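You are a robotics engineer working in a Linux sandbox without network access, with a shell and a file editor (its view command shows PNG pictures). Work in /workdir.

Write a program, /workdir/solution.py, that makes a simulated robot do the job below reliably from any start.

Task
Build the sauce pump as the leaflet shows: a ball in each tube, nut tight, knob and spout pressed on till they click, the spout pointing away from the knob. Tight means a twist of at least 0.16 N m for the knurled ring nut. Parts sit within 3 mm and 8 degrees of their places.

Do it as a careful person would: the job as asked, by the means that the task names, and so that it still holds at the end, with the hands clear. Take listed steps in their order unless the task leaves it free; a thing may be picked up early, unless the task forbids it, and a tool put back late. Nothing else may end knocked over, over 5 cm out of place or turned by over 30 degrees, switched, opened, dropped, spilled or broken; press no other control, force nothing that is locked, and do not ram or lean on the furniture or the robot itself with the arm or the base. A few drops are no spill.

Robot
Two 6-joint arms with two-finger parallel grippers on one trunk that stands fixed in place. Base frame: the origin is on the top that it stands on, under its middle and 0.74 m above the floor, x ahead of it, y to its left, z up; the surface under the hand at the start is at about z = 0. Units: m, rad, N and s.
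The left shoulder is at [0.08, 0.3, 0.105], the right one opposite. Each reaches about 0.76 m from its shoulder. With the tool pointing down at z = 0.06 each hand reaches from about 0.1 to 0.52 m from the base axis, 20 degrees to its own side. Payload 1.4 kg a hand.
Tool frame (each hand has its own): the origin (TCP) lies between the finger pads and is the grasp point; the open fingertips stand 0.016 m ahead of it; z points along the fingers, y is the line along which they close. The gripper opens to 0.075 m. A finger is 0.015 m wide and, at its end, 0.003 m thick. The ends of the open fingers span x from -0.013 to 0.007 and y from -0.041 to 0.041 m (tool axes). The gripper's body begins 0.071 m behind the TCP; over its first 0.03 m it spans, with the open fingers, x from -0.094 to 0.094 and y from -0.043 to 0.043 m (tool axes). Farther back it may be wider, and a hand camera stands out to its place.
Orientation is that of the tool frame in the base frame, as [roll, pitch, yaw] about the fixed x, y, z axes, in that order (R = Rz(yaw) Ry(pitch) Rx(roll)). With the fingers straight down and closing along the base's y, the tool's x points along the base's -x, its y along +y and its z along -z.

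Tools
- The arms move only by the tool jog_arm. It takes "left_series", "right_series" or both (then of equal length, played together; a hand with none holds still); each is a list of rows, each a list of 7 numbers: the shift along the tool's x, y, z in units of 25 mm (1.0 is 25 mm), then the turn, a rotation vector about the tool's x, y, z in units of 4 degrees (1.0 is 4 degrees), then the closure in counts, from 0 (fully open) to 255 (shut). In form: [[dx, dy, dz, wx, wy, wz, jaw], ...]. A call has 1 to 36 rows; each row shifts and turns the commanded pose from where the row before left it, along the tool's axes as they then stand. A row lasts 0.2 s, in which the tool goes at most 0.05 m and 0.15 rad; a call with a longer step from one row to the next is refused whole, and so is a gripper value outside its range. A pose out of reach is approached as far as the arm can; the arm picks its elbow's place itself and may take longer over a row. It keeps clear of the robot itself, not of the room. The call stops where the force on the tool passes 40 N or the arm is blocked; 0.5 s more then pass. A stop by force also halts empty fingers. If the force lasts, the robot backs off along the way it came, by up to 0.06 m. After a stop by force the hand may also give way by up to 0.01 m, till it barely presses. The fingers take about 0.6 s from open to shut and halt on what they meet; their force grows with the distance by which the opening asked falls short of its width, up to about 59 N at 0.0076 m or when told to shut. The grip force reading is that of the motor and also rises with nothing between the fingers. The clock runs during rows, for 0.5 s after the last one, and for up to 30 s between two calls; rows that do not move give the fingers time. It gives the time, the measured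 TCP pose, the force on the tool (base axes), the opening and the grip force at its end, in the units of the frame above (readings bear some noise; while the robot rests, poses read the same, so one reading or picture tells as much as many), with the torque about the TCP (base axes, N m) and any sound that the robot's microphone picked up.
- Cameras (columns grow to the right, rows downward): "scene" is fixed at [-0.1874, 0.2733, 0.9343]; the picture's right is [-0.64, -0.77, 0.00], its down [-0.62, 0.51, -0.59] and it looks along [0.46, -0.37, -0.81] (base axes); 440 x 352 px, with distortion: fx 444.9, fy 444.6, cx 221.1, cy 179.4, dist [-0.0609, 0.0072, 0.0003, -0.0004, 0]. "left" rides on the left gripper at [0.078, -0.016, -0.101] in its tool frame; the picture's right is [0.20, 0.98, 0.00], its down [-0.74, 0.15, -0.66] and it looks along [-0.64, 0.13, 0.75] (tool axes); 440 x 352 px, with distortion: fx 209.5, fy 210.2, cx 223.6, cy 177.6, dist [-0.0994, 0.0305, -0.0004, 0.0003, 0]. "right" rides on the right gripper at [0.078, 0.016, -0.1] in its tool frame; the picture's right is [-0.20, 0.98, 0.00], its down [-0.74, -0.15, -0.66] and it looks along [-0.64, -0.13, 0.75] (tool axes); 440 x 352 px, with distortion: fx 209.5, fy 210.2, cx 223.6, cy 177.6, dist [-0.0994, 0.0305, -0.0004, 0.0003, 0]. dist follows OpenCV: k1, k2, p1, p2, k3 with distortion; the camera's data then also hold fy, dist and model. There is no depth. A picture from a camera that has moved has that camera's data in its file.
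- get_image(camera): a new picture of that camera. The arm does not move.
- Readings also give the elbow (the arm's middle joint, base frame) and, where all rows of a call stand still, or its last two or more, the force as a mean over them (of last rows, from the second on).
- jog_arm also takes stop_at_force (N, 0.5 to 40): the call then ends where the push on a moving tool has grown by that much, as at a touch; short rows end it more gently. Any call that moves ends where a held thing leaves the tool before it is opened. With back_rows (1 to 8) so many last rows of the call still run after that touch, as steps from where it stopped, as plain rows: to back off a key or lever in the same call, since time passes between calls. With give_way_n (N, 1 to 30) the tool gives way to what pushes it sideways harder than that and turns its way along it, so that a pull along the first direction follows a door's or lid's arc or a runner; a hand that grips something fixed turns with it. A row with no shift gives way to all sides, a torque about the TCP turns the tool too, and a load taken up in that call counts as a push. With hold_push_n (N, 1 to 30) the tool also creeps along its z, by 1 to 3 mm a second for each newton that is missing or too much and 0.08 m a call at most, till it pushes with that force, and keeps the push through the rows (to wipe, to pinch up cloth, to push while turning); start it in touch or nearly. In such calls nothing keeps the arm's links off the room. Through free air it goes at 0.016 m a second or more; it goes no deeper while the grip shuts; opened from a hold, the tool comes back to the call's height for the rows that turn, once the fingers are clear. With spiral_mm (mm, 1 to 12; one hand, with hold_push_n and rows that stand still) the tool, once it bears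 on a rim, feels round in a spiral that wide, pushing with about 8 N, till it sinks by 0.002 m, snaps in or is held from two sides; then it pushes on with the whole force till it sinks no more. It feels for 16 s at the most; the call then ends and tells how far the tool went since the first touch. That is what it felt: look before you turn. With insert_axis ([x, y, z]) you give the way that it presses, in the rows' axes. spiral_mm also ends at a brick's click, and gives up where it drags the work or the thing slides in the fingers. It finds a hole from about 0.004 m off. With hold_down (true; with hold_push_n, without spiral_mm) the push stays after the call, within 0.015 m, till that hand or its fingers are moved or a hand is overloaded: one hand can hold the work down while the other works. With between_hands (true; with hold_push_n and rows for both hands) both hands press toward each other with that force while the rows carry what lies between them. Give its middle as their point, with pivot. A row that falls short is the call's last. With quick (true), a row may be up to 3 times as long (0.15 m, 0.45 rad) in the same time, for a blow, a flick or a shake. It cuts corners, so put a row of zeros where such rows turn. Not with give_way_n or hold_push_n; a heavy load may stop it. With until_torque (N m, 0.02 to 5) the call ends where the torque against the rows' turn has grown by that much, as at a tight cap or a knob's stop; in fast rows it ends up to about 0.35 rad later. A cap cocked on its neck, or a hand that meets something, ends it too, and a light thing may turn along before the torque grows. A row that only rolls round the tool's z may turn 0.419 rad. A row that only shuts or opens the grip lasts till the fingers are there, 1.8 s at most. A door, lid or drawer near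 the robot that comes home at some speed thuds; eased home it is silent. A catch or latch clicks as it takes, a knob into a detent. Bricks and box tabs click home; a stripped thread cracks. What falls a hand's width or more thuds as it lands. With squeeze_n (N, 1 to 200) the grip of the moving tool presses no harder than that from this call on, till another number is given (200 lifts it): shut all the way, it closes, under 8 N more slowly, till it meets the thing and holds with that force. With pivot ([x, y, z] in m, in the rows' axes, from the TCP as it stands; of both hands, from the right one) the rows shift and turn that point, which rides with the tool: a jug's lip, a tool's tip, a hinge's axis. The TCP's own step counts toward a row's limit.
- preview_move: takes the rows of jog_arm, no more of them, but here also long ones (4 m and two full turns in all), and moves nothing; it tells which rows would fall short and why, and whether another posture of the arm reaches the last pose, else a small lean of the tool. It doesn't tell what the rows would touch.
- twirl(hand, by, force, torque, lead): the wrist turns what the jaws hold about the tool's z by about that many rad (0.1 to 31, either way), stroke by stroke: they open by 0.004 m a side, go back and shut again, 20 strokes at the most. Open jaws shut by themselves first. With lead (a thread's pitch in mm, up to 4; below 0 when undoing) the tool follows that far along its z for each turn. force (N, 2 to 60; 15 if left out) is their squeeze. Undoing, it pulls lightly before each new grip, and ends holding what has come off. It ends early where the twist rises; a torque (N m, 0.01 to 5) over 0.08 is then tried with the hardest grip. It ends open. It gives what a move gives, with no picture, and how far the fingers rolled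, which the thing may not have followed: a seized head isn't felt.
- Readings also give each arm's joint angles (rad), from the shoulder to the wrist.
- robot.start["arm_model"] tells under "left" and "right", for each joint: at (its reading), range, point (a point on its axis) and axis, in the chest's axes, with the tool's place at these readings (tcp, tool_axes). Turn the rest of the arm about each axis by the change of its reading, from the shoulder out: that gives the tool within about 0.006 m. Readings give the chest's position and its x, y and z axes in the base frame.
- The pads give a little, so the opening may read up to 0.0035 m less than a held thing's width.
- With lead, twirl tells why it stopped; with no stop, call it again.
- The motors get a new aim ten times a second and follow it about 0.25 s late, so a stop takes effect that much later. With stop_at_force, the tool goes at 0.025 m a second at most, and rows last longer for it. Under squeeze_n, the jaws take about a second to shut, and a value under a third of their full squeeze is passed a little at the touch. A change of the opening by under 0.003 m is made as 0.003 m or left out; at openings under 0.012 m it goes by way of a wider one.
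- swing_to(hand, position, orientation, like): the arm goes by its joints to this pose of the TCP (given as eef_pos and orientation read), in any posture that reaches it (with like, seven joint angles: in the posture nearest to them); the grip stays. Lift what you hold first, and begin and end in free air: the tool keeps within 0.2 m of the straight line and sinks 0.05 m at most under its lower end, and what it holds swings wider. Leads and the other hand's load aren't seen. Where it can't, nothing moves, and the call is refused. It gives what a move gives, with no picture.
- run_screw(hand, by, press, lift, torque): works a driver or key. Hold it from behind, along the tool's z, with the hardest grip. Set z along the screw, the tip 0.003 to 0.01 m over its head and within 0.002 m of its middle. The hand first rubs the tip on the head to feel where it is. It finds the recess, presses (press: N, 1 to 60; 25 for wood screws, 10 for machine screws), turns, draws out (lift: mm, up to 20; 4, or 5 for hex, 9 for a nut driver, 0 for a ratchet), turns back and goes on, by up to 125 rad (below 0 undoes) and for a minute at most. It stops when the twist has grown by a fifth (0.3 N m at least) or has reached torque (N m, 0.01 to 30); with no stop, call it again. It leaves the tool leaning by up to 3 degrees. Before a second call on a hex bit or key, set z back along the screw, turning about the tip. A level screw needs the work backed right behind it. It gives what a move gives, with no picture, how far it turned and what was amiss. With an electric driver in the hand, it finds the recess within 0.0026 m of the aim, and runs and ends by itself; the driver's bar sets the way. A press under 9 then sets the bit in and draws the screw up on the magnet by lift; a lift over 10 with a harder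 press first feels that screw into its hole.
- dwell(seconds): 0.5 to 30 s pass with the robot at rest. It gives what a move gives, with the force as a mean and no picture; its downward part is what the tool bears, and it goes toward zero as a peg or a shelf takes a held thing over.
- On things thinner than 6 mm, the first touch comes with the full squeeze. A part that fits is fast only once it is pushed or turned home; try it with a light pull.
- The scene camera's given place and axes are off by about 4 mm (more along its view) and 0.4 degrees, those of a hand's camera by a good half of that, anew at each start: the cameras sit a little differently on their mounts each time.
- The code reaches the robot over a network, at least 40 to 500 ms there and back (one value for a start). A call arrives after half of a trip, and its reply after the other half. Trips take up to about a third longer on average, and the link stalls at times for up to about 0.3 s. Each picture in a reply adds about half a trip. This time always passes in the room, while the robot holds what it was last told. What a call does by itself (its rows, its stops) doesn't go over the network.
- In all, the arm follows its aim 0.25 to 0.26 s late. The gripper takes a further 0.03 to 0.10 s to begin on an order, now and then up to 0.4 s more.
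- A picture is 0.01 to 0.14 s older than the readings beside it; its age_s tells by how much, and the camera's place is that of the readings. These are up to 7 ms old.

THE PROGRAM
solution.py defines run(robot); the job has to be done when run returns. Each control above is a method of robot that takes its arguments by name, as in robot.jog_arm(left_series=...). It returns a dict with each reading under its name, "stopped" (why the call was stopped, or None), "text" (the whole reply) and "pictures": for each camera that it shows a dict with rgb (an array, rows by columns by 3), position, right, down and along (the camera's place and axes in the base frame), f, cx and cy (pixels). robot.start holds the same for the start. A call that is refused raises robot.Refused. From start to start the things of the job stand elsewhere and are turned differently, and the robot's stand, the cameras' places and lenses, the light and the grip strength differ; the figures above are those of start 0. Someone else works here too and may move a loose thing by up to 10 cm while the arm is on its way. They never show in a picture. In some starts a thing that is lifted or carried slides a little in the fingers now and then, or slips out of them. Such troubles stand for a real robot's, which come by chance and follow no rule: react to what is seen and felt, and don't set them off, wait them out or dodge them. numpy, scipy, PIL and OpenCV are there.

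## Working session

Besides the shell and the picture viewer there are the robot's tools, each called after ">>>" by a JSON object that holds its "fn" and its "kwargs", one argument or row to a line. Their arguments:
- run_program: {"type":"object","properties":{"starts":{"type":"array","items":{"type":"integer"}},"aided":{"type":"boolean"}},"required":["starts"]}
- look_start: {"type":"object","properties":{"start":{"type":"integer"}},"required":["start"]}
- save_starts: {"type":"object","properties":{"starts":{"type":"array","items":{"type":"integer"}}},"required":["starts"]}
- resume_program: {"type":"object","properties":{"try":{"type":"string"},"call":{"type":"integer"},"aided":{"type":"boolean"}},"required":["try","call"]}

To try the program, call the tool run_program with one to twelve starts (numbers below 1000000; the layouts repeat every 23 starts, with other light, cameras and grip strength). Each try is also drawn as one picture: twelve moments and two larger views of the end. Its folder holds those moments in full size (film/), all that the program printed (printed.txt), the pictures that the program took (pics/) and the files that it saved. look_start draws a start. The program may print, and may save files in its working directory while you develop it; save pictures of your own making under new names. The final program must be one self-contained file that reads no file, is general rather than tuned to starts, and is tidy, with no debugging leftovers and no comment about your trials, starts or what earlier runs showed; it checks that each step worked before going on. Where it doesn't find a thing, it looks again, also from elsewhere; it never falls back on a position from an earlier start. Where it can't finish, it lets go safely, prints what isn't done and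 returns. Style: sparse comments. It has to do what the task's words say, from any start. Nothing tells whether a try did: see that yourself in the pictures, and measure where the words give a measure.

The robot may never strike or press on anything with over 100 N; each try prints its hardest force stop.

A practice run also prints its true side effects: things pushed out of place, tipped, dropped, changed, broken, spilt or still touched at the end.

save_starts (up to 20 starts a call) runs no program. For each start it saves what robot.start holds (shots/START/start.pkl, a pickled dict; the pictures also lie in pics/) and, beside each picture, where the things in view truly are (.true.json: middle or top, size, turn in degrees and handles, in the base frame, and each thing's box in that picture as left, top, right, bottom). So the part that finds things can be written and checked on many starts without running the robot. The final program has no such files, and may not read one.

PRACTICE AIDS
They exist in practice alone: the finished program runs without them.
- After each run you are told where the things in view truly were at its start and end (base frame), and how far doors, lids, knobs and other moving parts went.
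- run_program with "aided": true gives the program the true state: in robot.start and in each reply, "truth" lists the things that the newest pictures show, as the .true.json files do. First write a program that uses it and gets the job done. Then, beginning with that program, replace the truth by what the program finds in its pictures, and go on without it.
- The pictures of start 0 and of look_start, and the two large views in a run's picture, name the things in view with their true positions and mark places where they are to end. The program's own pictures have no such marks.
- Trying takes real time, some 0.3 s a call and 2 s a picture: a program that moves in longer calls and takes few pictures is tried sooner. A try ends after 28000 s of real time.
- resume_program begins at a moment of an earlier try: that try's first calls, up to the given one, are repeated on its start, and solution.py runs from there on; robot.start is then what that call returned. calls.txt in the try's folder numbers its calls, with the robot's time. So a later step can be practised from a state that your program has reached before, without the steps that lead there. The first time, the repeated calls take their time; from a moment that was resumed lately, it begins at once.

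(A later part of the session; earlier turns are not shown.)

View /workdir/v/a.png

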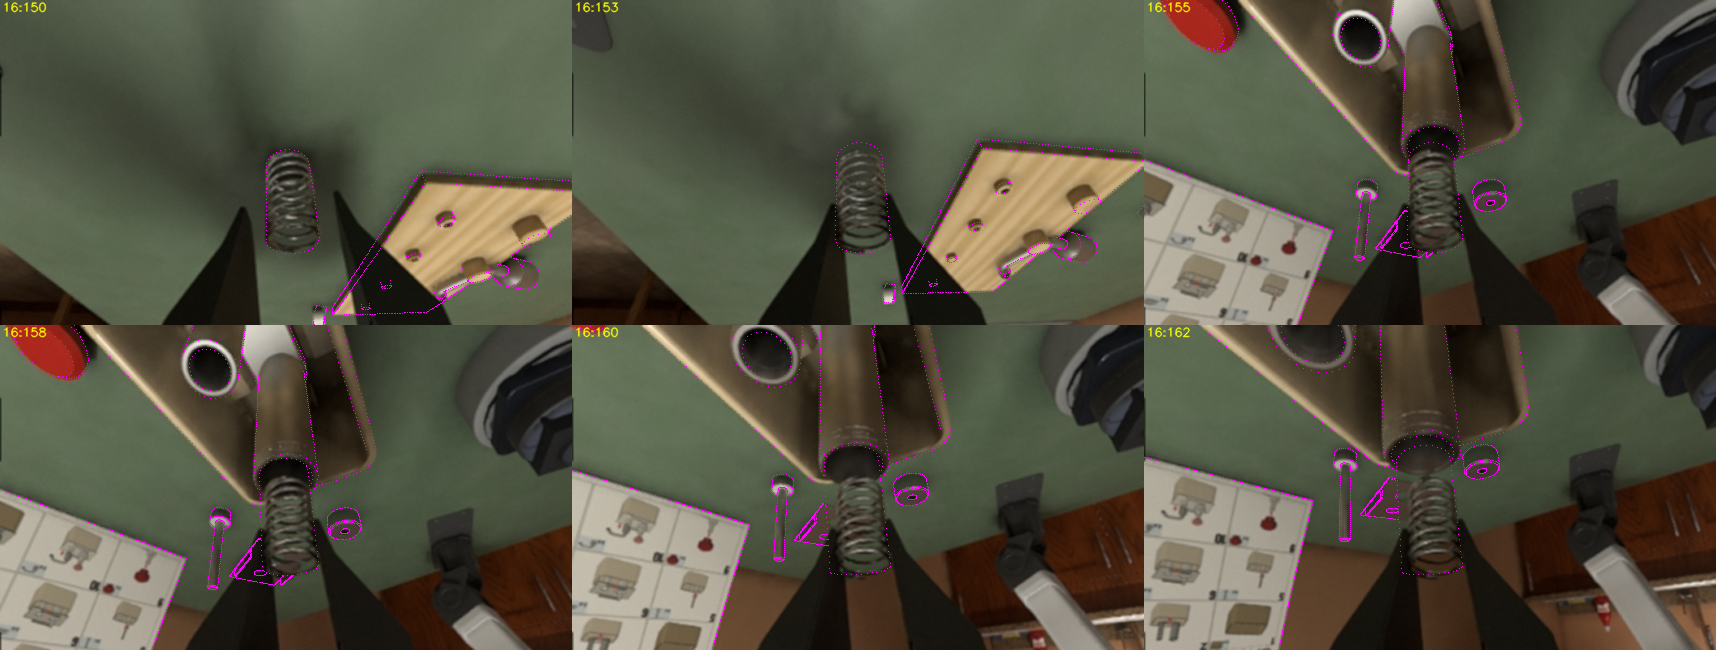

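```bash
cd /workdir; wc -l src/*; cat src/85_hands.py
```

```text
   118 src/10_geometry.py
   101 src/20_shapes.py
   136 src/30_parts.py
   265 src/40_arm.py
   268 src/50_view.py
   204 src/60_belief.py
   159 src/70_room.py
   402 src/80_find.py
   463 src/85_hands.py
   352 src/90_job.py
  2468 total
# ---------------------------------------------------------------- handling things

TIPS = np.array([[0.006, 0, 0.016], [-0.009, 0, 0.016], [-0.02, 0, 0]])
FLANKS = np.array([[-0.096, 0, -0.054], [0.097, 0, -0.09]])  # the ends of the fingers' webs, and the camera
HOVER = 0.05
HOPS = np.array([(0, 0), (0, 0), (2.2, 0), (-2.2, 0), (0, 2), (0, -2), (4.2, 0), (-4.2, 0)]) / 1000
WIGGLES = [(0.0015, 0, 0, 2), (0.0025, 0, 0.1, 3), (0.001, 0.07, 0, 4), (0.003, 0.1, 0.1, 4)]  # radius, tilt, twist, push
TIGHT = 0.36  # N m at the wrist; well over what is asked, since the reading is rough


class Seat:
    """Where a part is to go: poses in the frame of a base thing, each with a cost.

    It comes down from `clear` above them and meets a close fit at `entry`, round the top of `guide` if there is one.
    """

    def __init__(self, base, T, entry, clear=None, cost=0.0, guide=None, tolerance=0.0008):
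        self.tolerance, self.aside = tolerance, np.zeros(2)
        self.base, self.T, self.entry, self.clear, self.guide = base, T, entry, clear or entry, guide
        self.cost = cost + np.zeros(len(T))

    def poses(self):
        return self.T if self.base is None else self.base.T @ self.T


class Grasps:
    """Ways to grip a kind: the tool's poses in its frame, the holds and the costs."""

    def __init__(self, T, holds, cost):
        self.T, self.holds, self.cost = T, holds, cost
        self.widths, self.weak = np.array([hold.width for hold in holds]), np.array([hold.weak for hold in holds], bool)

    @classmethod
    def lying(cls, kind, T, ground):
        """The grasps of a thing at T; ground gives the height of what is under given points."""
        rows = []
        for hold in kind.holds:
            frame = T @ hold.frame
            level = np.arctan2(-frame[2, 1], -frame[2, 0]) if abs(frame[2, 2]) < 0.97 and not hold.flat else 0.0
            a = grid(level + all_round(2 if hold.flat else 24), np.radians(np.arange(-150, 151, 5 if hold.flat else 7.5)))
            G = about(2, a[:, 0]) @ about(1, np.pi + a[:, 1]) @ shift(hold.aside)
            W = frame @ G
            down = np.maximum(-W[:, 2, 2], 0.1)
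            tips = put(W, np.vstack([TIPS + [0, y * (hold.width / 2 + 0.003), 0] for y in (-1, 1)]))
            depth = np.maximum((ground(tips).max(1) + 0.001 - put(W, TIPS)[..., 2].min(1)) / down, hold.deepest)
            depth = np.maximum(depth, (-hold.below - put(G, TIPS)[..., 2].min(1)) / np.maximum(-G[:, 2, 2], 0.3))
            swing = (np.cross(put(T, kind.shape.middle) - frame[:3, 3], UP) * W[:, :3, 1]).sum(1)
            cost = hold.cost + 1.5 * (1 - down) + 4 * abs(W[:, 2, 1]) + 150 * kind.mass * abs(swing) + (depth / 0.012) ** 4
            flanks = put(W @ shift(z=-depth), FLANKS)[..., 2].min(1) - 0.045 * abs(W[:, 2, 1])
            good = (down > 0.45) & (abs(W[:, 2, 1]) < 0.55) & (depth < 0.0135) & (flanks > 0.004)
            rows.append(((hold.frame @ G @ shift(z=-depth))[good], np.full(good.sum(), hold), cost[good]))
        return cls(*(np.concatenate(part) for part in zip(*rows)))


def strain(arm, poses, least=0.05):
    """A cost for the arm's taking all of these poses of the tool, and its joint readings at them."""
    q = np.array([arm.solve(T, exact=False) for T in poses])
    room, fold = leeway(q).min(0), (q[0, ..., 4] - np.pi / 2) ** 2
    cost = 0.06 / np.maximum(room, 0.01) + 0.5 * (fold + fold ** 2) + 0.4 * q[0, ..., 1].clip(0) ** 2
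    cost = cost + 3 * np.maximum(poses[0][..., 2, :3] @ arm.mount[:3, 2] + 0.4, 0)  # a level view tells little
    for mishap in arm.mishaps:
        cost = cost + 1.5 * np.exp(-(size(q[1] - mishap) / 0.5) ** 2)
    return np.where(room > least, cost, np.inf), q


def over(T, height):
    return shift(z=height) @ T


class Planner(Scout):
    """Chooses the arm, the grasp and the place."""

    def pick_costs(self, arm, thing, T, grasps, check=True):
        """The cost of each grasp of the thing if it lay at T, and the opening that it leaves room for."""
        W = T[..., None, :, :] @ grasps.T
        cost, q = strain(arm, [W, W @ shift(z=-HOVER), over(W, 0.03)])
        cost, opening = cost + grasps.cost, np.zeros(cost.shape)
        if check:
            clearance, best = self.obstacles(arm, {thing: T}, parked=True), np.full(len(cost), np.inf)
            for spare, risk in ((0.02, 0), (0.012, 0.7), (0.007, 2)):
                i = np.flatnonzero(np.isfinite(cost) & (best > 0.3 + risk))
                if len(i):
                    exact, wide = arm.solve(W[i]), grasps.widths[i] + spare
                    room = np.minimum(clearance(exact, wide, tips=0.008), clearance((exact + q[1, i]) / 2, wide, tips=0.008))
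                    tight = np.where(room > -0.001, 0.01 / np.maximum(room + 0.002, 0.001) - 0.85 + risk, np.inf)
                    opening[i], best[i] = np.where(tight < best[i], wide, opening[i]), np.minimum(best[i], tight)
            cost = cost + best
        return cost, opening

    def seat_costs(self, arm, thing, seat, grasps, least=0.06):
        """The cost of each pose of a seat with each grasp, and a function that adds to it for want of room."""
        W = seat.poses()[:, None] @ grasps.T
        cost, q = strain(arm, [W, over(W, seat.clear + 0.012)], least)
        cost = cost + seat.cost[:, None] + 1.5 * (1 + W[..., 2, 2]) + np.where(grasps.weak & (seat.base is not None), np.inf, 0)
        clearance = self.obstacles(arm, {thing: None}, parked=True)

        def checked(m, g):
            room = clearance(arm.solve(over(W[m, g], 0.003)), grasps.widths[g] + 0.008, tips=0.008)
            room = np.minimum(room, clearance(q[1, m, g], grasps.widths[g]))
            return np.where(room > 0, cost[m, g] + 0.002 / np.maximum(room, 0.001), np.inf)

        return cost, checked

    def best_place(self, arm, thing, seat, grasps, extra, least=0.06):
        """The cheapest pair of a seat's pose and a grasp that leaves the hand clear: cost and both indices."""
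        cost, checked = self.seat_costs(arm, thing, seat, grasps, least)
        total, best = cost + extra, (np.inf, 0, 0)
        order = np.argsort(total.ravel())[:min(np.isfinite(total).sum(), 1500)]
        for first in range(0, len(order), 60):
            m, g = np.unravel_index(order[first:first + 60], total.shape)
            if total[m[0], g[0]] > best[0] - 0.1:
                break
            value = checked(m, g) + extra[g]
            best = min(best, (value.min(), m[value.argmin()], g[value.argmin()]))
        return best

    def rests_for(self, thing):
        """The rests in which a thing can be set down: the one that it had, and else standing."""
        kind, T = thing.kind, thing.T if thing.hand is None else thing.lay
        if not kind.lathed:
            T = kind.rests[(kind.rests[:, 2, :3] @ T[2, :3]).argmax()]
        rests = [T] if kind is SPOUT else [np.eye(4)] + [T] * bool(T[2, 2] < 0.6)
        return [shift(*-put(T, kind.shape.middle)[:2], -put(T, kind.corners)[:, 2].min()) @ T for T in rests]

    def spare_places(self, thing, T):
        """Free places on the table for a thing in the rest T."""
        spots = RANDOM.uniform([0.16, -0.55, 0], [0.5, 0.4, 0], (900, 3))
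        M = pose(spots) @ about(2, RANDOM.uniform(0, 2 * np.pi, len(spots))) @ T
        taken = cKDTree(np.vstack([put(t.where(), t.kind.points)[:, :2] for t in self.things if t is not thing]
                                  + [circle(0.1, 0, x, y)[:, :2] for x, y in ((0, 0), (0.06, 0.3), (0.06, -0.3))]))
        P = put(M, thing.kind.corners)
        room = taken.query(P[..., :2], distance_upper_bound=0.07)[0].clip(0, 0.07).min(1)
        room = np.minimum(room, taken.query(spots[:, :2])[0] - 0.7 * size(P - spots[:, None])[..., :2].min(1))
        good = np.flatnonzero((room > 0.02) & self.on_table(P).all(1) & (self.before_wall(spots) > 0.22))[:150]
        return Seat(None, M[good], 0, 0.02, 0.03 / room[good], tolerance=0.002)

    def seating(self, arm, thing, seat, grasps):
        """For each grasp, about the least that it costs to take the thing into its seat."""
        cost, checked = self.seat_costs(arm, thing, seat, grasps)
        least = np.full(len(grasps.T), np.inf)
        for m in np.argsort(cost, 0)[:8]:
            g = np.flatnonzero(cost[m, np.arange(len(m))] < least - 0.5)
            if len(g):
                least[g] = np.minimum(least[g], checked(m[g], g))
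        return least

    def plan(self, thing, seat):
        """The next leg of the cheapest way into the seat: arm, grasp, hold, opening, seat and the index of its pose."""
        arms = [arm for arm in self.arms if arm.usable]
        if thing.hand is None:
            grasps, least = Grasps.lying(thing.kind, thing.T, self.ground), 0.06
            picks = {arm: self.pick_costs(arm, thing, thing.T, grasps) for arm in arms}
        else:
            grasps, least = Grasps(inv(thing.T)[None], [thing.hold], 0), 0.015
            picks = {thing.hand: (np.zeros(1), np.zeros(1))}

        def leg(to):
            places = [(*self.best_place(arm, thing, to, grasps, cost, least), arm) for arm, (cost, _) in picks.items()]
            cost, m, g, arm = min(places, key=lambda place: place[0])
            return cost, arm, grasps.T[g], grasps.holds[g], picks[arm][1][g], to, m

        options = [leg(seat)]
        for rest in self.rests_for(thing) if options[0][0] > (6 if thing.hand is None else 20) else []:
            spare, again = self.spare_places(thing, rest), Grasps.lying(thing.kind, rest, lambda P: 0 * P[..., 2])
            ends, own, tried = {arm: self.seating(arm, thing, seat, again) for arm in arms}, spare.cost + 0.5, set()

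            def onward(T, check):
                costs = [self.pick_costs(arm, thing, T, again, check)[0] + end for arm, end in ends.items()]
                return np.min(costs, (0, -1), initial=40)

            spare.cost = own + onward(spare.T, False)
            for _ in range(6):
                option = leg(spare)
                if option[-1] in tried or not np.isfinite(option[0]):
                    break
                tried.add(option[-1])
                spare.cost[option[-1]] = own[option[-1]] + onward(spare.T[option[-1]], True) - 0.5
            options.append(leg(spare))
        best = min(options, key=lambda option: option[0])
        if not np.isfinite(best[0]):
            thing.missed_in = self.views[-1] if thing.hand is None else None
            raise Trouble(f"no hand can take the {thing.kind.name} to its place")
        return best[1:]

    def best_way(self, thing, W, cost, opening):
        """The best of the ways W for a hand to come to a thing and move it: its cost, the arm and its index."""
        best = np.inf, None, None
        for arm in (each for each in self.arms if each.usable):
            with_it, without = (self.obstacles(arm, moved, parked=True) for moved in ({}, {thing: None}))
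            effort, q = strain(arm, [W, W @ shift(z=-0.025)])
            total = np.where((abs(np.diff(q[0], axis=1)) < 0.5).all((1, 2)), effort.mean(1) + cost, np.inf)
            i = np.argsort(total)[:min(np.isfinite(total).sum(), 400)]
            if len(i):
                near = np.minimum(*(with_it(arm.solve(T), opening) for T in (W[i, 0], W[i, 0] @ shift(z=-0.025))))
                for k, room in list(zip(i[near > 0.002], near[near > 0.002]))[:60]:
                    room = min(room, without(arm.solve(W[k]), opening).min())
                    if room > 0.002 and total[k] + 0.008 / room < best[0]:
                        best = total[k] + 0.008 / room, arm, k
        return best

    def round_grip(self, thing, stand, angle):
        """The best arm, hold and tool's poses in the frame stand, to grip an upright thing and turn it by this angle."""
        options = []
        for hold in thing.kind.turning:
            a = grid(all_round(2 if hold.flat else 48), np.radians(np.arange(-60, 61, 6)),
                     np.radians(np.arange(-24, 25, 8) if hold.flat else [0]))
            G = hold.frame @ about(0, a[:, 2]) @ about(2, a[:, 0]) @ about(1, np.pi + a[:, 1]) @ shift(hold.aside, 0, -hold.deepest)
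            pads = np.vstack([(FINGER_BALLS[:, :3] + [0, hold.width / 2, 0]) * [1, y, 1] for y in (-1, 1)])
            free = (cKDTree(thing.kind.points).query(put(G, pads))[0] - np.tile(FINGER_BALLS[:, 3], 2)).min(1) > -0.0008
            G = about(2, np.linspace(0, angle, int(abs(angle) / 0.13) + 1)) @ G[free, None]
            cost, arm, k = self.best_way(thing, stand @ G, abs(a[free]) @ [0, 3, 5] + hold.cost, hold.width + 0.02)
            options += [(cost, arm, hold, G[k])] if arm else []
        return min(options, key=lambda option: option[0], default=(0, None, None, None))[1:]

    def round_push(self, thing, stand, angle):
        """The best arm and tool's poses in the frame stand, to swing the spout's pipe round with the shut fingers."""
        a = grid(all_round(12), np.radians([15, 30, 45]), all_round(12), [0, 0.6])
        turns = np.linspace(-0.5 * np.sign(angle), angle - 0.25 * np.sign(angle), int(abs(angle) / 0.08) + 5)
        tips = pose(put(about(2, turns), np.array([0.05, 0, 0.056])))
        leans = about(2, a[:, :1] + a[:, 3:] * turns) @ (about(1, np.pi + a[:, 1]) @ about(2, a[:, 2]))[:, None]
        G = tips @ leans @ shift(z=-0.016)
        _, arm, k = self.best_way(thing, stand @ G, 3 * a[:, 1], 0.0)
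        return arm, G[k]


class Hands(Planner):
    """Picks things up and puts them into their seats."""

    def __init__(self, robot):
        super().__init__(robot)
        self.intent = None  # the arm and the posture that the latest move to some work was meant for

    def sight(self, arm, thing):
        """Makes sure that a thing is where it is thought to be, give or take a little."""
        there, view, turns = self.look(arm, thing), self.views[-1], thing.kind is not BALL
        if thing.hand is not None:
            spans = [0.004, 0, 0.004, 0.03 * turns, 0.15 * turns, 0.05 * turns]
            return self.refit(view, [thing], spans, thing.contact, 0.13, 0.011) or there
        return thing in self.built and self.follow_pump() or there

    def follow_pump(self):
        """Tells whether the newest view shows that the crock has been pushed, and keeps up with it."""
        pushed = self.refit(self.views[-1], self.pump(), [0.007, 0.007, 0, 0, 0, 0.12], margin=0.05)
        if pushed:
            self.built[0].missed_in = None
        return pushed

    def unsettle(self):
        """Allows for the crock having been pushed a little, with all that is in it."""
        self.loosen(self.pump(), [0.001, 0.001, 0, 0, 0, 0.015])
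        for thing in self.pump()[1:]:
            self.loosen([thing], [0.0004, 0.0004, 0.0002, 0.004, 0.004, 0.006 * (not thing.kind.lathed)])

    def watch(self, place):
        """Stops the work if a thing is missing that may now be in the way at this place."""
        for thing in self.things:
            if thing.missed_in and size((thing.T[:3, 3] - place)[:2]) < 0.25:
                raise Trouble(f"the {thing.kind.name} has moved")

    def go_to(self, arm, T):
        self.park(self.other(arm))
        self.intent = arm, arm.solve(T)
        self.travel(arm, self.intent[1])

    def come_over(self, arm, thing, T, opening):
        arm.jaw, planned = 255 * (1 - opening / OPEN), thing.T
        self.go_to(arm, T)
        if not self.sight(arm, thing) and thing not in self.built:
            thing.miss(self.views[-1])
        self.watch(planned[:3, 3])
        if size(gap(planned, thing.T)[:3]) > 0.008:
            raise Trouble(f"the {thing.kind.name} is not quite where it was")

    def pick(self, arm, thing, G, hold, opening):
        self.come_over(arm, thing, thing.T @ G @ shift(z=-HOVER), opening)
        if self.obstacles(arm)(arm.solve(thing.T @ G)[None], opening, tips=0.008)[0] < -0.002:
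            raise Trouble(f"there is no room to grip the {thing.kind.name}")
        self.touch_up(arm, thing, lambda: thing.T @ G @ shift(z=-0.022), 0.002)
        self.touch_up(arm, thing, lambda: thing.T @ G, 0.0013)
        posts = np.vstack([put(t.T, t.kind.points) for t in self.built]) - thing.T[:3, 3]
        self.grip(arm, thing, G, hold)
        for board in self.all_of(BOARD):
            self.loosen([board], np.multiply(resting(0.001, 0.006), size(board.T[:3, 3] - thing.lay[:3, 3]) < 0.17))
        arm.trail = []
        arm.drive(arm.line(over(arm.frames(arm.goal)[3], posts[size(posts[:, :2]) < 0.015, 2].max(initial=0.02) + 0.01), 0.008))
        arm.trail = []
        self.check_hold(arm)

    def touch_up(self, arm, thing, goal, tolerance):
        """Goes to a pose near the thing, till a look from there agrees."""
        for _ in range(3):
            arm.reach(goal(), tolerance)
            if thing.hand is None:
                self.look(arm, thing)
                thing.missed_in = None
            else:
                self.check_hold(arm)
            self.watch(arm.tool()[:3, 3])
            if size(gap(arm.tool(), goal())[:3]) < 1.4 * tolerance:
                break

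    def grip(self, arm, thing, G, hold):
        tool = arm.tool()
        arm.set_jaw(0, thing.kind.squeeze)
        if abs(arm.width - hold.width + 0.0015) > 0.004:
            self.release(arm, hold.width + 0.02)
            thing.missed_in = self.views[-1]
            raise Trouble(f"the fingers missed the {thing.kind.name}")
        meant = inv(G) @ hold.frame
        T = nudge(meant, gap(meant, inv(tool) @ thing.T @ hold.frame) * [1, 0, 1, 0, 1, 0]) @ inv(hold.frame)
        thing.lay, thing.hand, thing.hold, thing.contact, arm.held = thing.T, arm, hold, meant[:3, 3], thing
        droop = 0.01 + 0.3 * thing.kind.mass * (thing not in self.built)
        spans = [0.0012, 0.0003, 0.0012] + [0 if thing.kind is BALL else turn for turn in (droop, droop + 0.02, droop)]
        self.reset(thing, T, spans, thing.contact)

    def has_hold(self, arm):
        return arm.width > max(arm.held.hold.width - 0.007, 0.0006)

    def check_hold(self, arm):
        if not self.has_hold(arm):
            raise Trouble(f"the {arm.held.kind.name} has slipped out")
        self.sight(arm, arm.held)

    def release(self, arm, opening):
        thing = arm.held
        if thing is not None:
            T, thing.hand, arm.held = thing.where(), None, None
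            self.reset(thing, T, np.repeat([0.002, 0.03 * (thing.kind is not BALL)], 3))
            arm.bias = arm.bias / 2
        arm.set_jaw(opening)

    def withdraw(self, arm, far=HOVER):
        """Backs the open hand off along its fingers, as far as the arm can."""
        start = arm.frames(arm.goal)[3]
        path = arm.solve(start @ shift(z=-np.arange(0.01, far + 0.005, 0.01)))
        path = path[np.cumprod(leeway(path) > 0) > 0]
        if len(path):
            arm.drive(path)
        arm.trail = []

    def aligned(self, arm, seat, index, height):
        """The tool's pose that has the held thing so high over its seat."""
        thing, T = arm.held, seat.poses()[index]
        if seat.guide is not None:
            top = put(seat.guide.T, 2 * seat.guide.kind.shape.middle)
            T = shift(*(top - T[:3, 3])[:2] * np.clip(height / seat.entry, 0, 1)) @ T
        return shift(*seat.aside, height) @ T @ inv(thing.T)

    def lower(self, arm, seat, index):
        """Brings the held thing over its seat, feels it into the fit and lets it down."""
        seat.aside = np.zeros(2)
        self.go_to(arm, self.aligned(arm, seat, index, seat.clear + 0.012))
        for k, hop in enumerate(HOPS):
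            self.check_hold(arm)
            planned = seat.poses()[index]
            if seat.base is not None and self.follow_pump() and size(gap(planned, seat.poses()[index])[:3]) > 0.012:
                raise Trouble("the crock is not quite where it was")
            self.watch(planned[:3, 3])
            if k == 0 and seat.clear > seat.entry + 0.01:
                self.touch_up(arm, arm.held, lambda: self.aligned(arm, seat, index, seat.clear + 0.006), 0.002)
            seat.aside = about(2, yaw(arm.tool()))[:2, :2] @ hop
            self.touch_up(arm, arm.held, lambda: self.aligned(arm, seat, index, seat.entry + 0.005), seat.tolerance)
            if self.sink(arm, seat, index, max(seat.entry - 0.007, 0), 0.003) and self.sink(arm, seat, index, 0, 0.006):
                return
            arm.drive(arm.line(self.aligned(arm, seat, index, seat.entry + 0.008), 0.005), shake=1.0)
            self.unsettle()
        raise Trouble(f"the {arm.held.kind.name} does not go in")

    def height(self, arm, seat, index):
        return arm.held.where()[2, 3] - seat.poses()[index][2, 3]

    def sink(self, arm, seat, index, to, slack):
        """Lets the held thing down to a height over its seat, and wiggles it where it catches."""
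        for wiggle in WIGGLES + [None]:
            left = self.height(arm, seat, index)
            while left > to + 0.001:
                heights = np.linspace(left, max(to, left - 0.016), 7)[1:]
                arm.drive(arm.solve(np.array([self.aligned(arm, seat, index, h) for h in heights])), shake=1.5)
                left = self.height(arm, seat, index)
                if heights[-1] == to or left > heights[-1] + 0.007:
                    break
            if left < to + slack or (not seat.entry and left < 0.006):
                return True
            if wiggle and seat.entry:
                self.wiggle(arm, self.aligned(arm, seat, index, left - 0.001), *wiggle)
        return False

    def wiggle(self, arm, T, radius, tilt, twist, push):
        """Circles, rocks and twists the held thing about its foot under a light push, till it drops."""
        foot, height = shift(*put(T @ arm.held.T, 0.006 * UP)), arm.held.where()[2, 3]
        a, swell = np.linspace(0, 3 * np.pi, 18), np.sin(np.linspace(0.3, np.pi, 18)) ** 0.5
        ring, small = swell * [np.cos(a), np.sin(a)], min((0.06 / arm.held.kind.shape.radius) ** 2, 1)
        x = np.c_[radius * ring.T, 0 * a, small * tilt * ring.T, small * twist * swell * np.sin(a * 4 / 3)]
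        path = arm.solve(nudge(foot, x) @ inv(foot) @ T)
        for part in np.array_split(path[leeway(path) > -0.03], 2):
            if len(part) and arm.held.where()[2, 3] > height - 0.007:
                arm.drive(part, arm.effort(part, -push * UP, arm.held.T[:3, 3]), shake=1.5)

    def bring(self, thing, seat):
        """Takes a thing to its seat, by way of the table if it needs another grip, and keeps hold of it there."""
        for _ in range(8):
            arm, G, hold, opening, to, index = self.plan(thing, seat)
            if thing.hand is None:
                self.pick(arm, thing, G, hold, opening)
                continue
            self.lower(arm, to, index)
            if to is seat:
                return arm, index
            self.leave(arm)
            self.watch(thing.T[:3, 3])
        raise Trouble(f"the {thing.kind.name} does not come into a good grip")

    def put_down(self, arm):
        thing = arm.held
        spare, grasp = self.spare_places(thing, self.rests_for(thing)[-1]), Grasps(inv(thing.T)[None], [thing.hold], 0)
        cost, index, _ = self.best_place(arm, thing, spare, grasp, np.zeros(1), 0.015)
        if not np.isfinite(cost):
            raise Trouble(f"there is no room for the {thing.kind.name}")
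        self.lower(arm, spare, index)
        self.leave(arm)

    def leave(self, arm):
        """Lets go of a thing that has been set on the table."""
        thing = arm.held
        self.release(arm, thing.hold.width + 0.02)
        self.withdraw(arm)
        self.rest(thing, thing.T, 0.003)
        if not self.sight(arm, thing):
            thing.miss(self.views[-1])

    def swivel(self, arm, angle):
        """Turns the held thing about its upright axis."""
        axis, turns = shift(*arm.held.where()[:3, 3]), np.linspace(0, angle, int(abs(angle) / 0.07) + 2)[1:]
        path = arm.solve(axis @ about(2, turns) @ inv(axis) @ arm.frames(arm.goal)[3])
        if (leeway(path) < -0.02).any():
            raise Trouble(f"the {arm.name} arm does not reach")
        arm.drive(path, shake=1.0)

    def stroke(self, arm, path, twist):
        """Turns along the path, pressing lightly, till the twist is high. Tells whether it was, and how far it got."""
        lead, done, width = arm.effort(path, -5 * UP, np.zeros(3)), 0, arm.width
        while done < len(path) - 1 and twist <= TIGHT and arm.width > width - 0.002:
            part = slice(done + 1, done + (2 if twist > 0.18 else 4))
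            arm.drive(path[part], lead[part])
            done += len(path[part])
            twist = STIFFNESS[5] * (-arm.side * (arm.aim - lead[done] - arm.q)[5] - FRICTION[5])
        arm.drive(arm.q)
        return twist > TIGHT, done

    def clicked(self):
        return any(sound in arm.heard for arm in self.arms for sound in ("snap", "click"))

    def press(self, arm):
        """Pushes the held thing straight down, ever harder, till it clicks."""
        start, point, force = arm.frames(arm.goal)[3], arm.held.T[:3, 3], 0
        while force < 38 and not self.clicked():
            force += 3
            path = arm.solve(over(start, np.full(4, put(arm.tool(), point)[2] - put(start, point)[2])))
            arm.drive(path, arm.effort(path, -force * UP, point), shake=1.0)
        path = np.linspace(arm.goal, arm.solve(over(start, -0.002)), 6)
        arm.drive(path, arm.effort(path, np.outer(np.linspace(-force, 0, 6), UP), point))
```

```bash
cd /workdir; cat src/90_job.py
```

```text
# ---------------------------------------------------------------- the job

ANY_WAY = about(2, all_round(24))
# Where the parts' feet come to rest, above that of the body.
BALL_SEAT, SPRING_SEAT, PLUNGER_SEAT, LID_SEAT = 0.016, 0.032, 0.082, CROCK_TOP - CROCK_FLOOR
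NUT_START, NUT_SEAT, COLLAR_SEAT, KNOB_SEAT, SPOUT_SEAT = 0.123, 0.114, 0.138, 0.186, 0.113
ROD_TOP = PLUNGER_SEAT + 0.115


class Job(Hands):
    def one(self, kind):
        return self.all_of(kind)[0]

    def loose(self, kind):
        """The one of a kind that is in a hand, or else any that is not built in yet."""
        return max((t for t in self.all_of(kind) if t not in self.built), key=lambda t: t.hand is not None)

    def recover(self, failures):
        """Gets the hands out of whatever they are in, and finds what is missing."""
        for arm in self.arms:
            thing = arm.held
            lost = thing is not None and not self.has_hold(arm)
            if lost:
                place = thing.where()[:3, 3]
                thing.hand = arm.held = None
                self.reset(thing, shift(*place[:2], -1), resting(0))
            if arm.usable:
                with contextlib.suppress(Trouble):
                    arm.retrace()
            if lost:
                arm.jaw = 0.0
                self.look(arm)
                thing.missed_in = self.views[-1]
        for thing in sorted(self.things, key=lambda t: (t.kind is not CROCK) + RANDOM.random()):
            if thing.missed_in:
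                with contextlib.suppress(Trouble if thing.kind is BOARD else ()):
                    self.refind(thing)
                thing.missed_in = None
        for arm in self.arms:
            if arm.held is not None and failures:
                self.park(arm)
                self.check_hold(arm)
                if failures % 3 == 0:
                    self.put_down(arm)

    def refind(self, thing):
        since = thing.missed_in
        with contextlib.suppress(Trouble):
            if thing.T[2, 3] > -0.5 and self.look_over(thing, thing.T):
                return thing.blind_spots.append(since.T[:3, 3])
        riders, before = self.built[1:] if thing.kind is CROCK else [], thing.T
        self.things = [t for t in self.things if t not in riders]
        try:
            self.locate(thing, since, (thing.T[:3, 3], 0.13))
        finally:
            self.things += riders
        if thing.kind is CROCK:
            thing.T = thing.T @ about(2, np.pi * (before[:3, 0] @ thing.T[:3, 0] < 0))
            for rider in riders:
                self.reset(rider, thing.T @ inv(before) @ rider.T, resting(0.003, 0.03 * (not rider.kind.lathed)))

    def fit_in(self, thing, seat, spare):
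        arm, index = self.bring(thing, seat)
        self.release(arm, thing.hold.width + spare)
        self.withdraw(arm)
        self.unsettle()
        return arm, index

    def build_in(self, thing, seat, drop=0.001, spare=0.012):
        """Puts a thing into its seat, where it is to sink by drop once it is let go, and sees that it has."""
        arm, index = self.fit_in(thing, seat, spare)
        turn, votes, seen_at = 0.05 * (not thing.kind.lathed), [], None

        def assume_seated():
            self.reset(thing, over(seat.poses()[index], -drop), [0.0015, 0.0015, 0.001, 0.01, 0.01, turn])

        while len(votes) < 4 and -2 < sum(votes) < 1:
            assume_seated()
            self.built.append(thing)
            try:
                there = self.look_over(thing, thing.T) if votes else self.sight(arm, thing)
            finally:
                self.built.remove(thing)
            middle = put(thing.T, thing.kind.shape.middle)
            there = self.refit(self.views[-1], [thing], [0.002, 0.002, 0.006, 0.08, 0.08, 3 * turn], middle) or there
            off = gap(over(seat.poses()[index], -drop), thing.T)
            if there is None or off[2] < -0.004:
                votes.append(0)
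            elif there and off[2] < 0.004 and size(off[:2]) < 0.004 and lean(thing.T) < 0.1:
                votes.append(1)
            else:
                votes.append(-1)
                seen_at = thing.T if there else seen_at
        if votes[-1] < 1:
            assume_seated()
        if sum(votes) < 0:
            if seen_at is None:
                thing.missed_in = self.views[-1]
            else:
                self.reset(thing, seen_at, np.repeat([0.002, 0.03], 3))
            raise Trouble(f"the {thing.kind.name} is not in its place")
        self.built.append(thing)

    def on_body(self, x, z, entry, turns=ANY_WAY, **options):
        """A seat at x and z of the body, whose fit begins at the height entry."""
        return Seat(self.one(BODY), shift(x, 0, z) @ turns, entry - z, **options)

    def body(self):
        crock = self.one(CROCK)
        self.built[:] = [crock]
        T = shift(z=CROCK_FLOOR) @ about(2, np.array([0, np.pi]))
        outward = (crock.T @ T)[:, :2, 0] @ unit(crock.T[:2, 3] - [0.06, -0.3])
        self.build_in(self.one(BODY), Seat(crock, T, 0.025, LID_SEAT, 0.5 * (1 - outward), tolerance=0.0012), 0)

    def peer(self, x):
        """Looks straight down into the tube at x of the body. Returns the view, unless something is in the way."""
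        mouth, options = put(self.one(BODY).T, np.array([x, 0, TUBE_TOP])), []
        for arm in (each for each in self.arms if each.usable):
            cameras = self.outlooks(arm, mouth[None], 0.15, 0.2, 20000)[1]
            cameras[:, :3, 3] = mouth + np.outer(RANDOM.uniform(0.12, 0.2, len(cameras)), UP)
            uv = arm.first_view.lens(put(inv(cameras), mouth))
            cameras = cameras[(abs(uv - [220, 85]) < [150, 50]).all(1)]
            q = arm.solve(cameras @ inv(arm.eye()))
            q = q[leeway(q) > 0.05]
            q = q[np.argsort(size((q - arm.q) * SWEEP) + RANDOM.uniform(0, 0.05, len(q)))]
            i = self.first_clear(arm, q, 0.015)
            if i is not None:
                options.append((size((q[i] - arm.q) * SWEEP) + arm.parked, arm, q[i]))
        if options:
            _, arm, q = min(options, key=lambda option: option[0])
            self.park(self.other(arm))
            self.travel(arm, q, settle=True)
            self.sight(arm, self.one(BODY))
            view, eye = self.views[-1], put(inv(self.one(BODY).T), self.views[-1].T[:3, 3])
            if size(eye[:2] - [x, 0]) < 0.008 and view.sees(view.project(mouth + circle(0.012, 0))).all():
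                return view

    def tube_holds(self, kind, x):
        """The floor of a tube is far brighter than its wall, till a ball or the spring's coils hide it."""
        big, verdicts = x == BIG_TUBE, []
        for _ in range(4):
            with contextlib.suppress(Trouble):
                view = self.peer(x)
                if view is None:
                    continue

                def brightness(radii, heights, percentile=50):
                    P = np.vstack([circle(r, z, x * 1000) for r, z in grid(radii, heights)]) / 1000
                    return np.percentile(pick(view.rgb, view.project(put(self.one(BODY).T, P))).mean(1), percentile)

                floor = brightness([1, 2.5, 4], [16]) if kind is BALL else brightness([11, 12], [70, 80], 75)
                verdicts.append(floor / brightness([14.8 if big else 7.8], [90, 100, 110]) < (4.0 if big else 2.5))
                if verdicts[-1] or len(verdicts) == 2:
                    break
        return any(verdicts) or not verdicts

    def drop_in(self, kind, x, z):
        thing = self.loose(kind)
        self.fit_in(thing, self.on_body(x, z, TUBE_TOP, tolerance=0.0013), 0.008)
        self.reset(thing, over(thing.T, -1), resting(0))
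        if not self.tube_holds(kind, x):
            thing.missed_in = self.views[-1]
            raise Trouble(f"the {kind.name} is not in its tube")
        self.things.remove(thing)

    def first_ball(self):
        self.drop_in(BALL, BIG_TUBE, TUBE_TOP)

    def second_ball(self):
        self.drop_in(BALL, SMALL_TUBE, TUBE_TOP)

    def spring(self):
        self.drop_in(SPRING, BIG_TUBE, TUBE_TOP - 0.025)

    def plunger(self):
        self.build_in(self.one(PLUNGER), self.on_body(BIG_TUBE, PLUNGER_SEAT + 0.006, TUBE_TOP), 0.006)

    def lid(self):
        self.build_in(self.one(LID), self.on_body(0, LID_SEAT + 0.001, TUBE_TOP, np.eye(4)[None], clear=ROD_TOP - LID_SEAT))

    def nut(self):
        z = NUT_START + 0.004
        seat = self.on_body(BIG_TUBE, z, ROD_TOP - 0.014, clear=ROD_TOP - z, guide=self.one(PLUNGER))
        self.build_in(self.one(NUT), seat, 0.004)

    def tighten(self):
        nut, body = self.one(NUT), self.one(BODY)

        def stand():
            return shift(*put(body.T, np.array([BIG_TUBE, 0, TUBE_TOP]))[:2], nut.T[2, 3])

        for span in (90, 45):
            arm, _, G = self.round_grip(nut, stand(), -np.radians(span))
            if arm:
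                break
        else:
            raise Trouble("no hand can turn the nut")
        self.come_over(arm, nut, stand() @ G[0] @ shift(z=-0.025), 0.068)
        firm = 0
        for _ in range(1800 // span):
            self.touch_up(arm, nut, lambda: stand() @ G[0], 0.0015)
            try:
                arm.set_jaw(0, 30)
                if abs(arm.width - 0.046) > 0.004:
                    raise Trouble("the fingers missed the nut")
                tight, done = self.stroke(arm, arm.solve(stand() @ G), 0.2 * firm)
            finally:
                arm.trail = []
                arm.set_jaw(0.068)
                self.unsettle()
                self.loosen([nut], [0, 0, 0.001, 0, 0, 0])
            firm = firm + 1 if tight else 0
            if firm == 2:
                break
            arm.drive(arm.solve(stand() @ G[done::-2]))
        self.withdraw(arm)
        self.sight(arm, nut)
        if firm < 2 or nut.T[2, 3] - body.T[2, 3] > (NUT_START + NUT_SEAT) / 2:
            raise Trouble("the nut does not come down tight")

    def collar(self):
        z = COLLAR_SEAT + 0.013 * sum(t.kind is COLLAR for t in self.built)
        self.build_in(self.loose(COLLAR), self.on_body(BIG_TUBE, z + 0.003, ROD_TOP, guide=self.one(PLUNGER)), 0.003, 0.01)

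    def hush(self):
        for arm in self.arms:
            arm.heard = ""

    def knob(self):
        self.hush()
        self.build_in(self.one(KNOB), self.on_body(BIG_TUBE, KNOB_SEAT + 0.001, ROD_TOP, guide=self.one(PLUNGER)))

    def spout(self):
        self.hush()
        turns = np.radians(np.arange(-130, 131, 10))
        seat = self.on_body(SMALL_TUBE, SPOUT_SEAT + 0.001, TUBE_TOP, about(2, turns), cost=0.3 * abs(turns))
        self.build_in(self.one(SPOUT), seat, spare=0.01)

    def inspect(self, thing):
        """Sees from above which way a thing points that may have swung round on its post."""
        for turn in (0.2, 0.3, 0.6, 1.5):
            self.loosen([thing], [0, 0, 0.001, 0, 0, turn])
            if self.look_over(thing, thing.T) or self.observe(self.views[-1], [thing], 5).get(thing):
                if self.P[(self.slots[thing][5],) * 2] < 0.03 ** 2:
                    return
        raise Trouble(f"the {thing.kind.name} is not to be seen in its place")

    def swing(self, thing, angle):
        """Pushes the spout's pipe round by about this angle, or by as much of it as a hand can."""

        def stand():
            return shift(*thing.T[:3, 3]) @ about(2, yaw(thing.T))

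        for part in (1, 0.5, 0.25):
            arm, G = self.round_push(thing, stand(), part * angle)
            if arm:
                break
        else:
            raise Trouble(f"no hand can swing the {thing.kind.name} round")
        self.come_over(arm, thing, stand() @ G[0] @ shift(z=-0.025), 0.0)
        self.touch_up(arm, thing, lambda: stand() @ G[0], 0.002)
        arm.drive(arm.solve(stand() @ G[1:]), shake=1.0)
        thing.T = thing.T @ about(2, part * angle)
        self.withdraw(arm)
        self.unsettle()

    def push_home(self, thing):
        """Turns a thing that sits loosely on its post to the way the body points, if it has a way, and presses it on."""
        has_way = not thing.kind.lathed

        def lack():
            return has_way * float(yaw(inv(thing.where()) @ self.one(BODY).T))

        def stand():
            return shift(*thing.T[:3, 3]) @ about(2, has_way * yaw(thing.T))

        for _ in range(8):
            if has_way:
                self.inspect(thing)
            if self.clicked():
                if abs(lack()) > np.radians(8):
                    raise Spoilt(f"the {thing.kind.name} has clicked on askew")
                return
            arm, hold, G = self.round_grip(thing, stand(), lack()) if abs(lack()) < 0.4 else (None, None, None)
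            if arm is None and abs(lack()) < 0.05:
                raise Trouble(f"no hand can grip the {thing.kind.name} in its place")
            if arm is None:
                self.swing(thing, lack())
                continue
            self.come_over(arm, thing, stand() @ G[0] @ shift(z=-0.025), hold.width + 0.02)
            self.touch_up(arm, thing, lambda: stand() @ G[0], 0.0015)
            try:
                self.grip(arm, thing, inv(thing.T) @ stand() @ G[0], hold)
                for _ in range(3):
                    if abs(lack()) > 0.025:
                        self.swivel(arm, lack())
                        self.unsettle()
                        self.look(arm)
                        self.follow_pump()
                if abs(lack()) < 0.06:
                    self.press(arm)
            finally:
                self.release(arm, hold.width + 0.02)
                self.withdraw(arm)
                self.unsettle()
        raise Trouble(f"the {thing.kind.name} does not click on as it should")

    def clear_hands(self):
        for arm in self.arms:
            if arm.held is not None:
                self.put_down(arm)
            self.park(arm)

    def steps(self):
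        return [("finding the parts", self.survey), ("body in the crock", self.body),
                ("ball in the big tube", self.first_ball), ("ball in the small tube", self.second_ball),
                ("spring", self.spring), ("plunger", self.plunger), ("lid", self.lid), ("nut on", self.nut),
                ("nut tight", self.tighten), ("first collar", self.collar), ("second collar", self.collar),
                ("knob on", self.knob), ("knob clicked", lambda: self.push_home(self.one(KNOB))),
                ("spout on", self.spout), ("spout turned and clicked", lambda: self.push_home(self.one(SPOUT))),
                ("hands clear", self.clear_hands)]

    def attempt(self, step, times=12):
        """Tries a step till it works, shunning postures that have failed. Returns what went wrong if it never does."""
        for arm in self.arms:
            arm.mishaps = []
        for failures in range(times):
            self.intent = None
            try:
                self.recover(failures)
                return step()
            except Spoilt as error:
                return error
            except Exception as error:
                trouble = error
                if self.intent:
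                    self.intent[0].mishaps.append(self.intent[1])
        return trouble


def run(robot):
    job = Job(robot)
    steps = job.steps()
    for k, (_, step) in enumerate(steps):
        trouble = job.attempt(step)
        if trouble:
            print(f"Stopped: {trouble}. Not done: {', '.join(name for name, _ in steps[k:-1]) or 'hands clear'}.")
            for thing in job.things:
                thing.missed_in = None
            job.attempt(job.clear_hands, 3)
            return
    print("The pump is built.")
```

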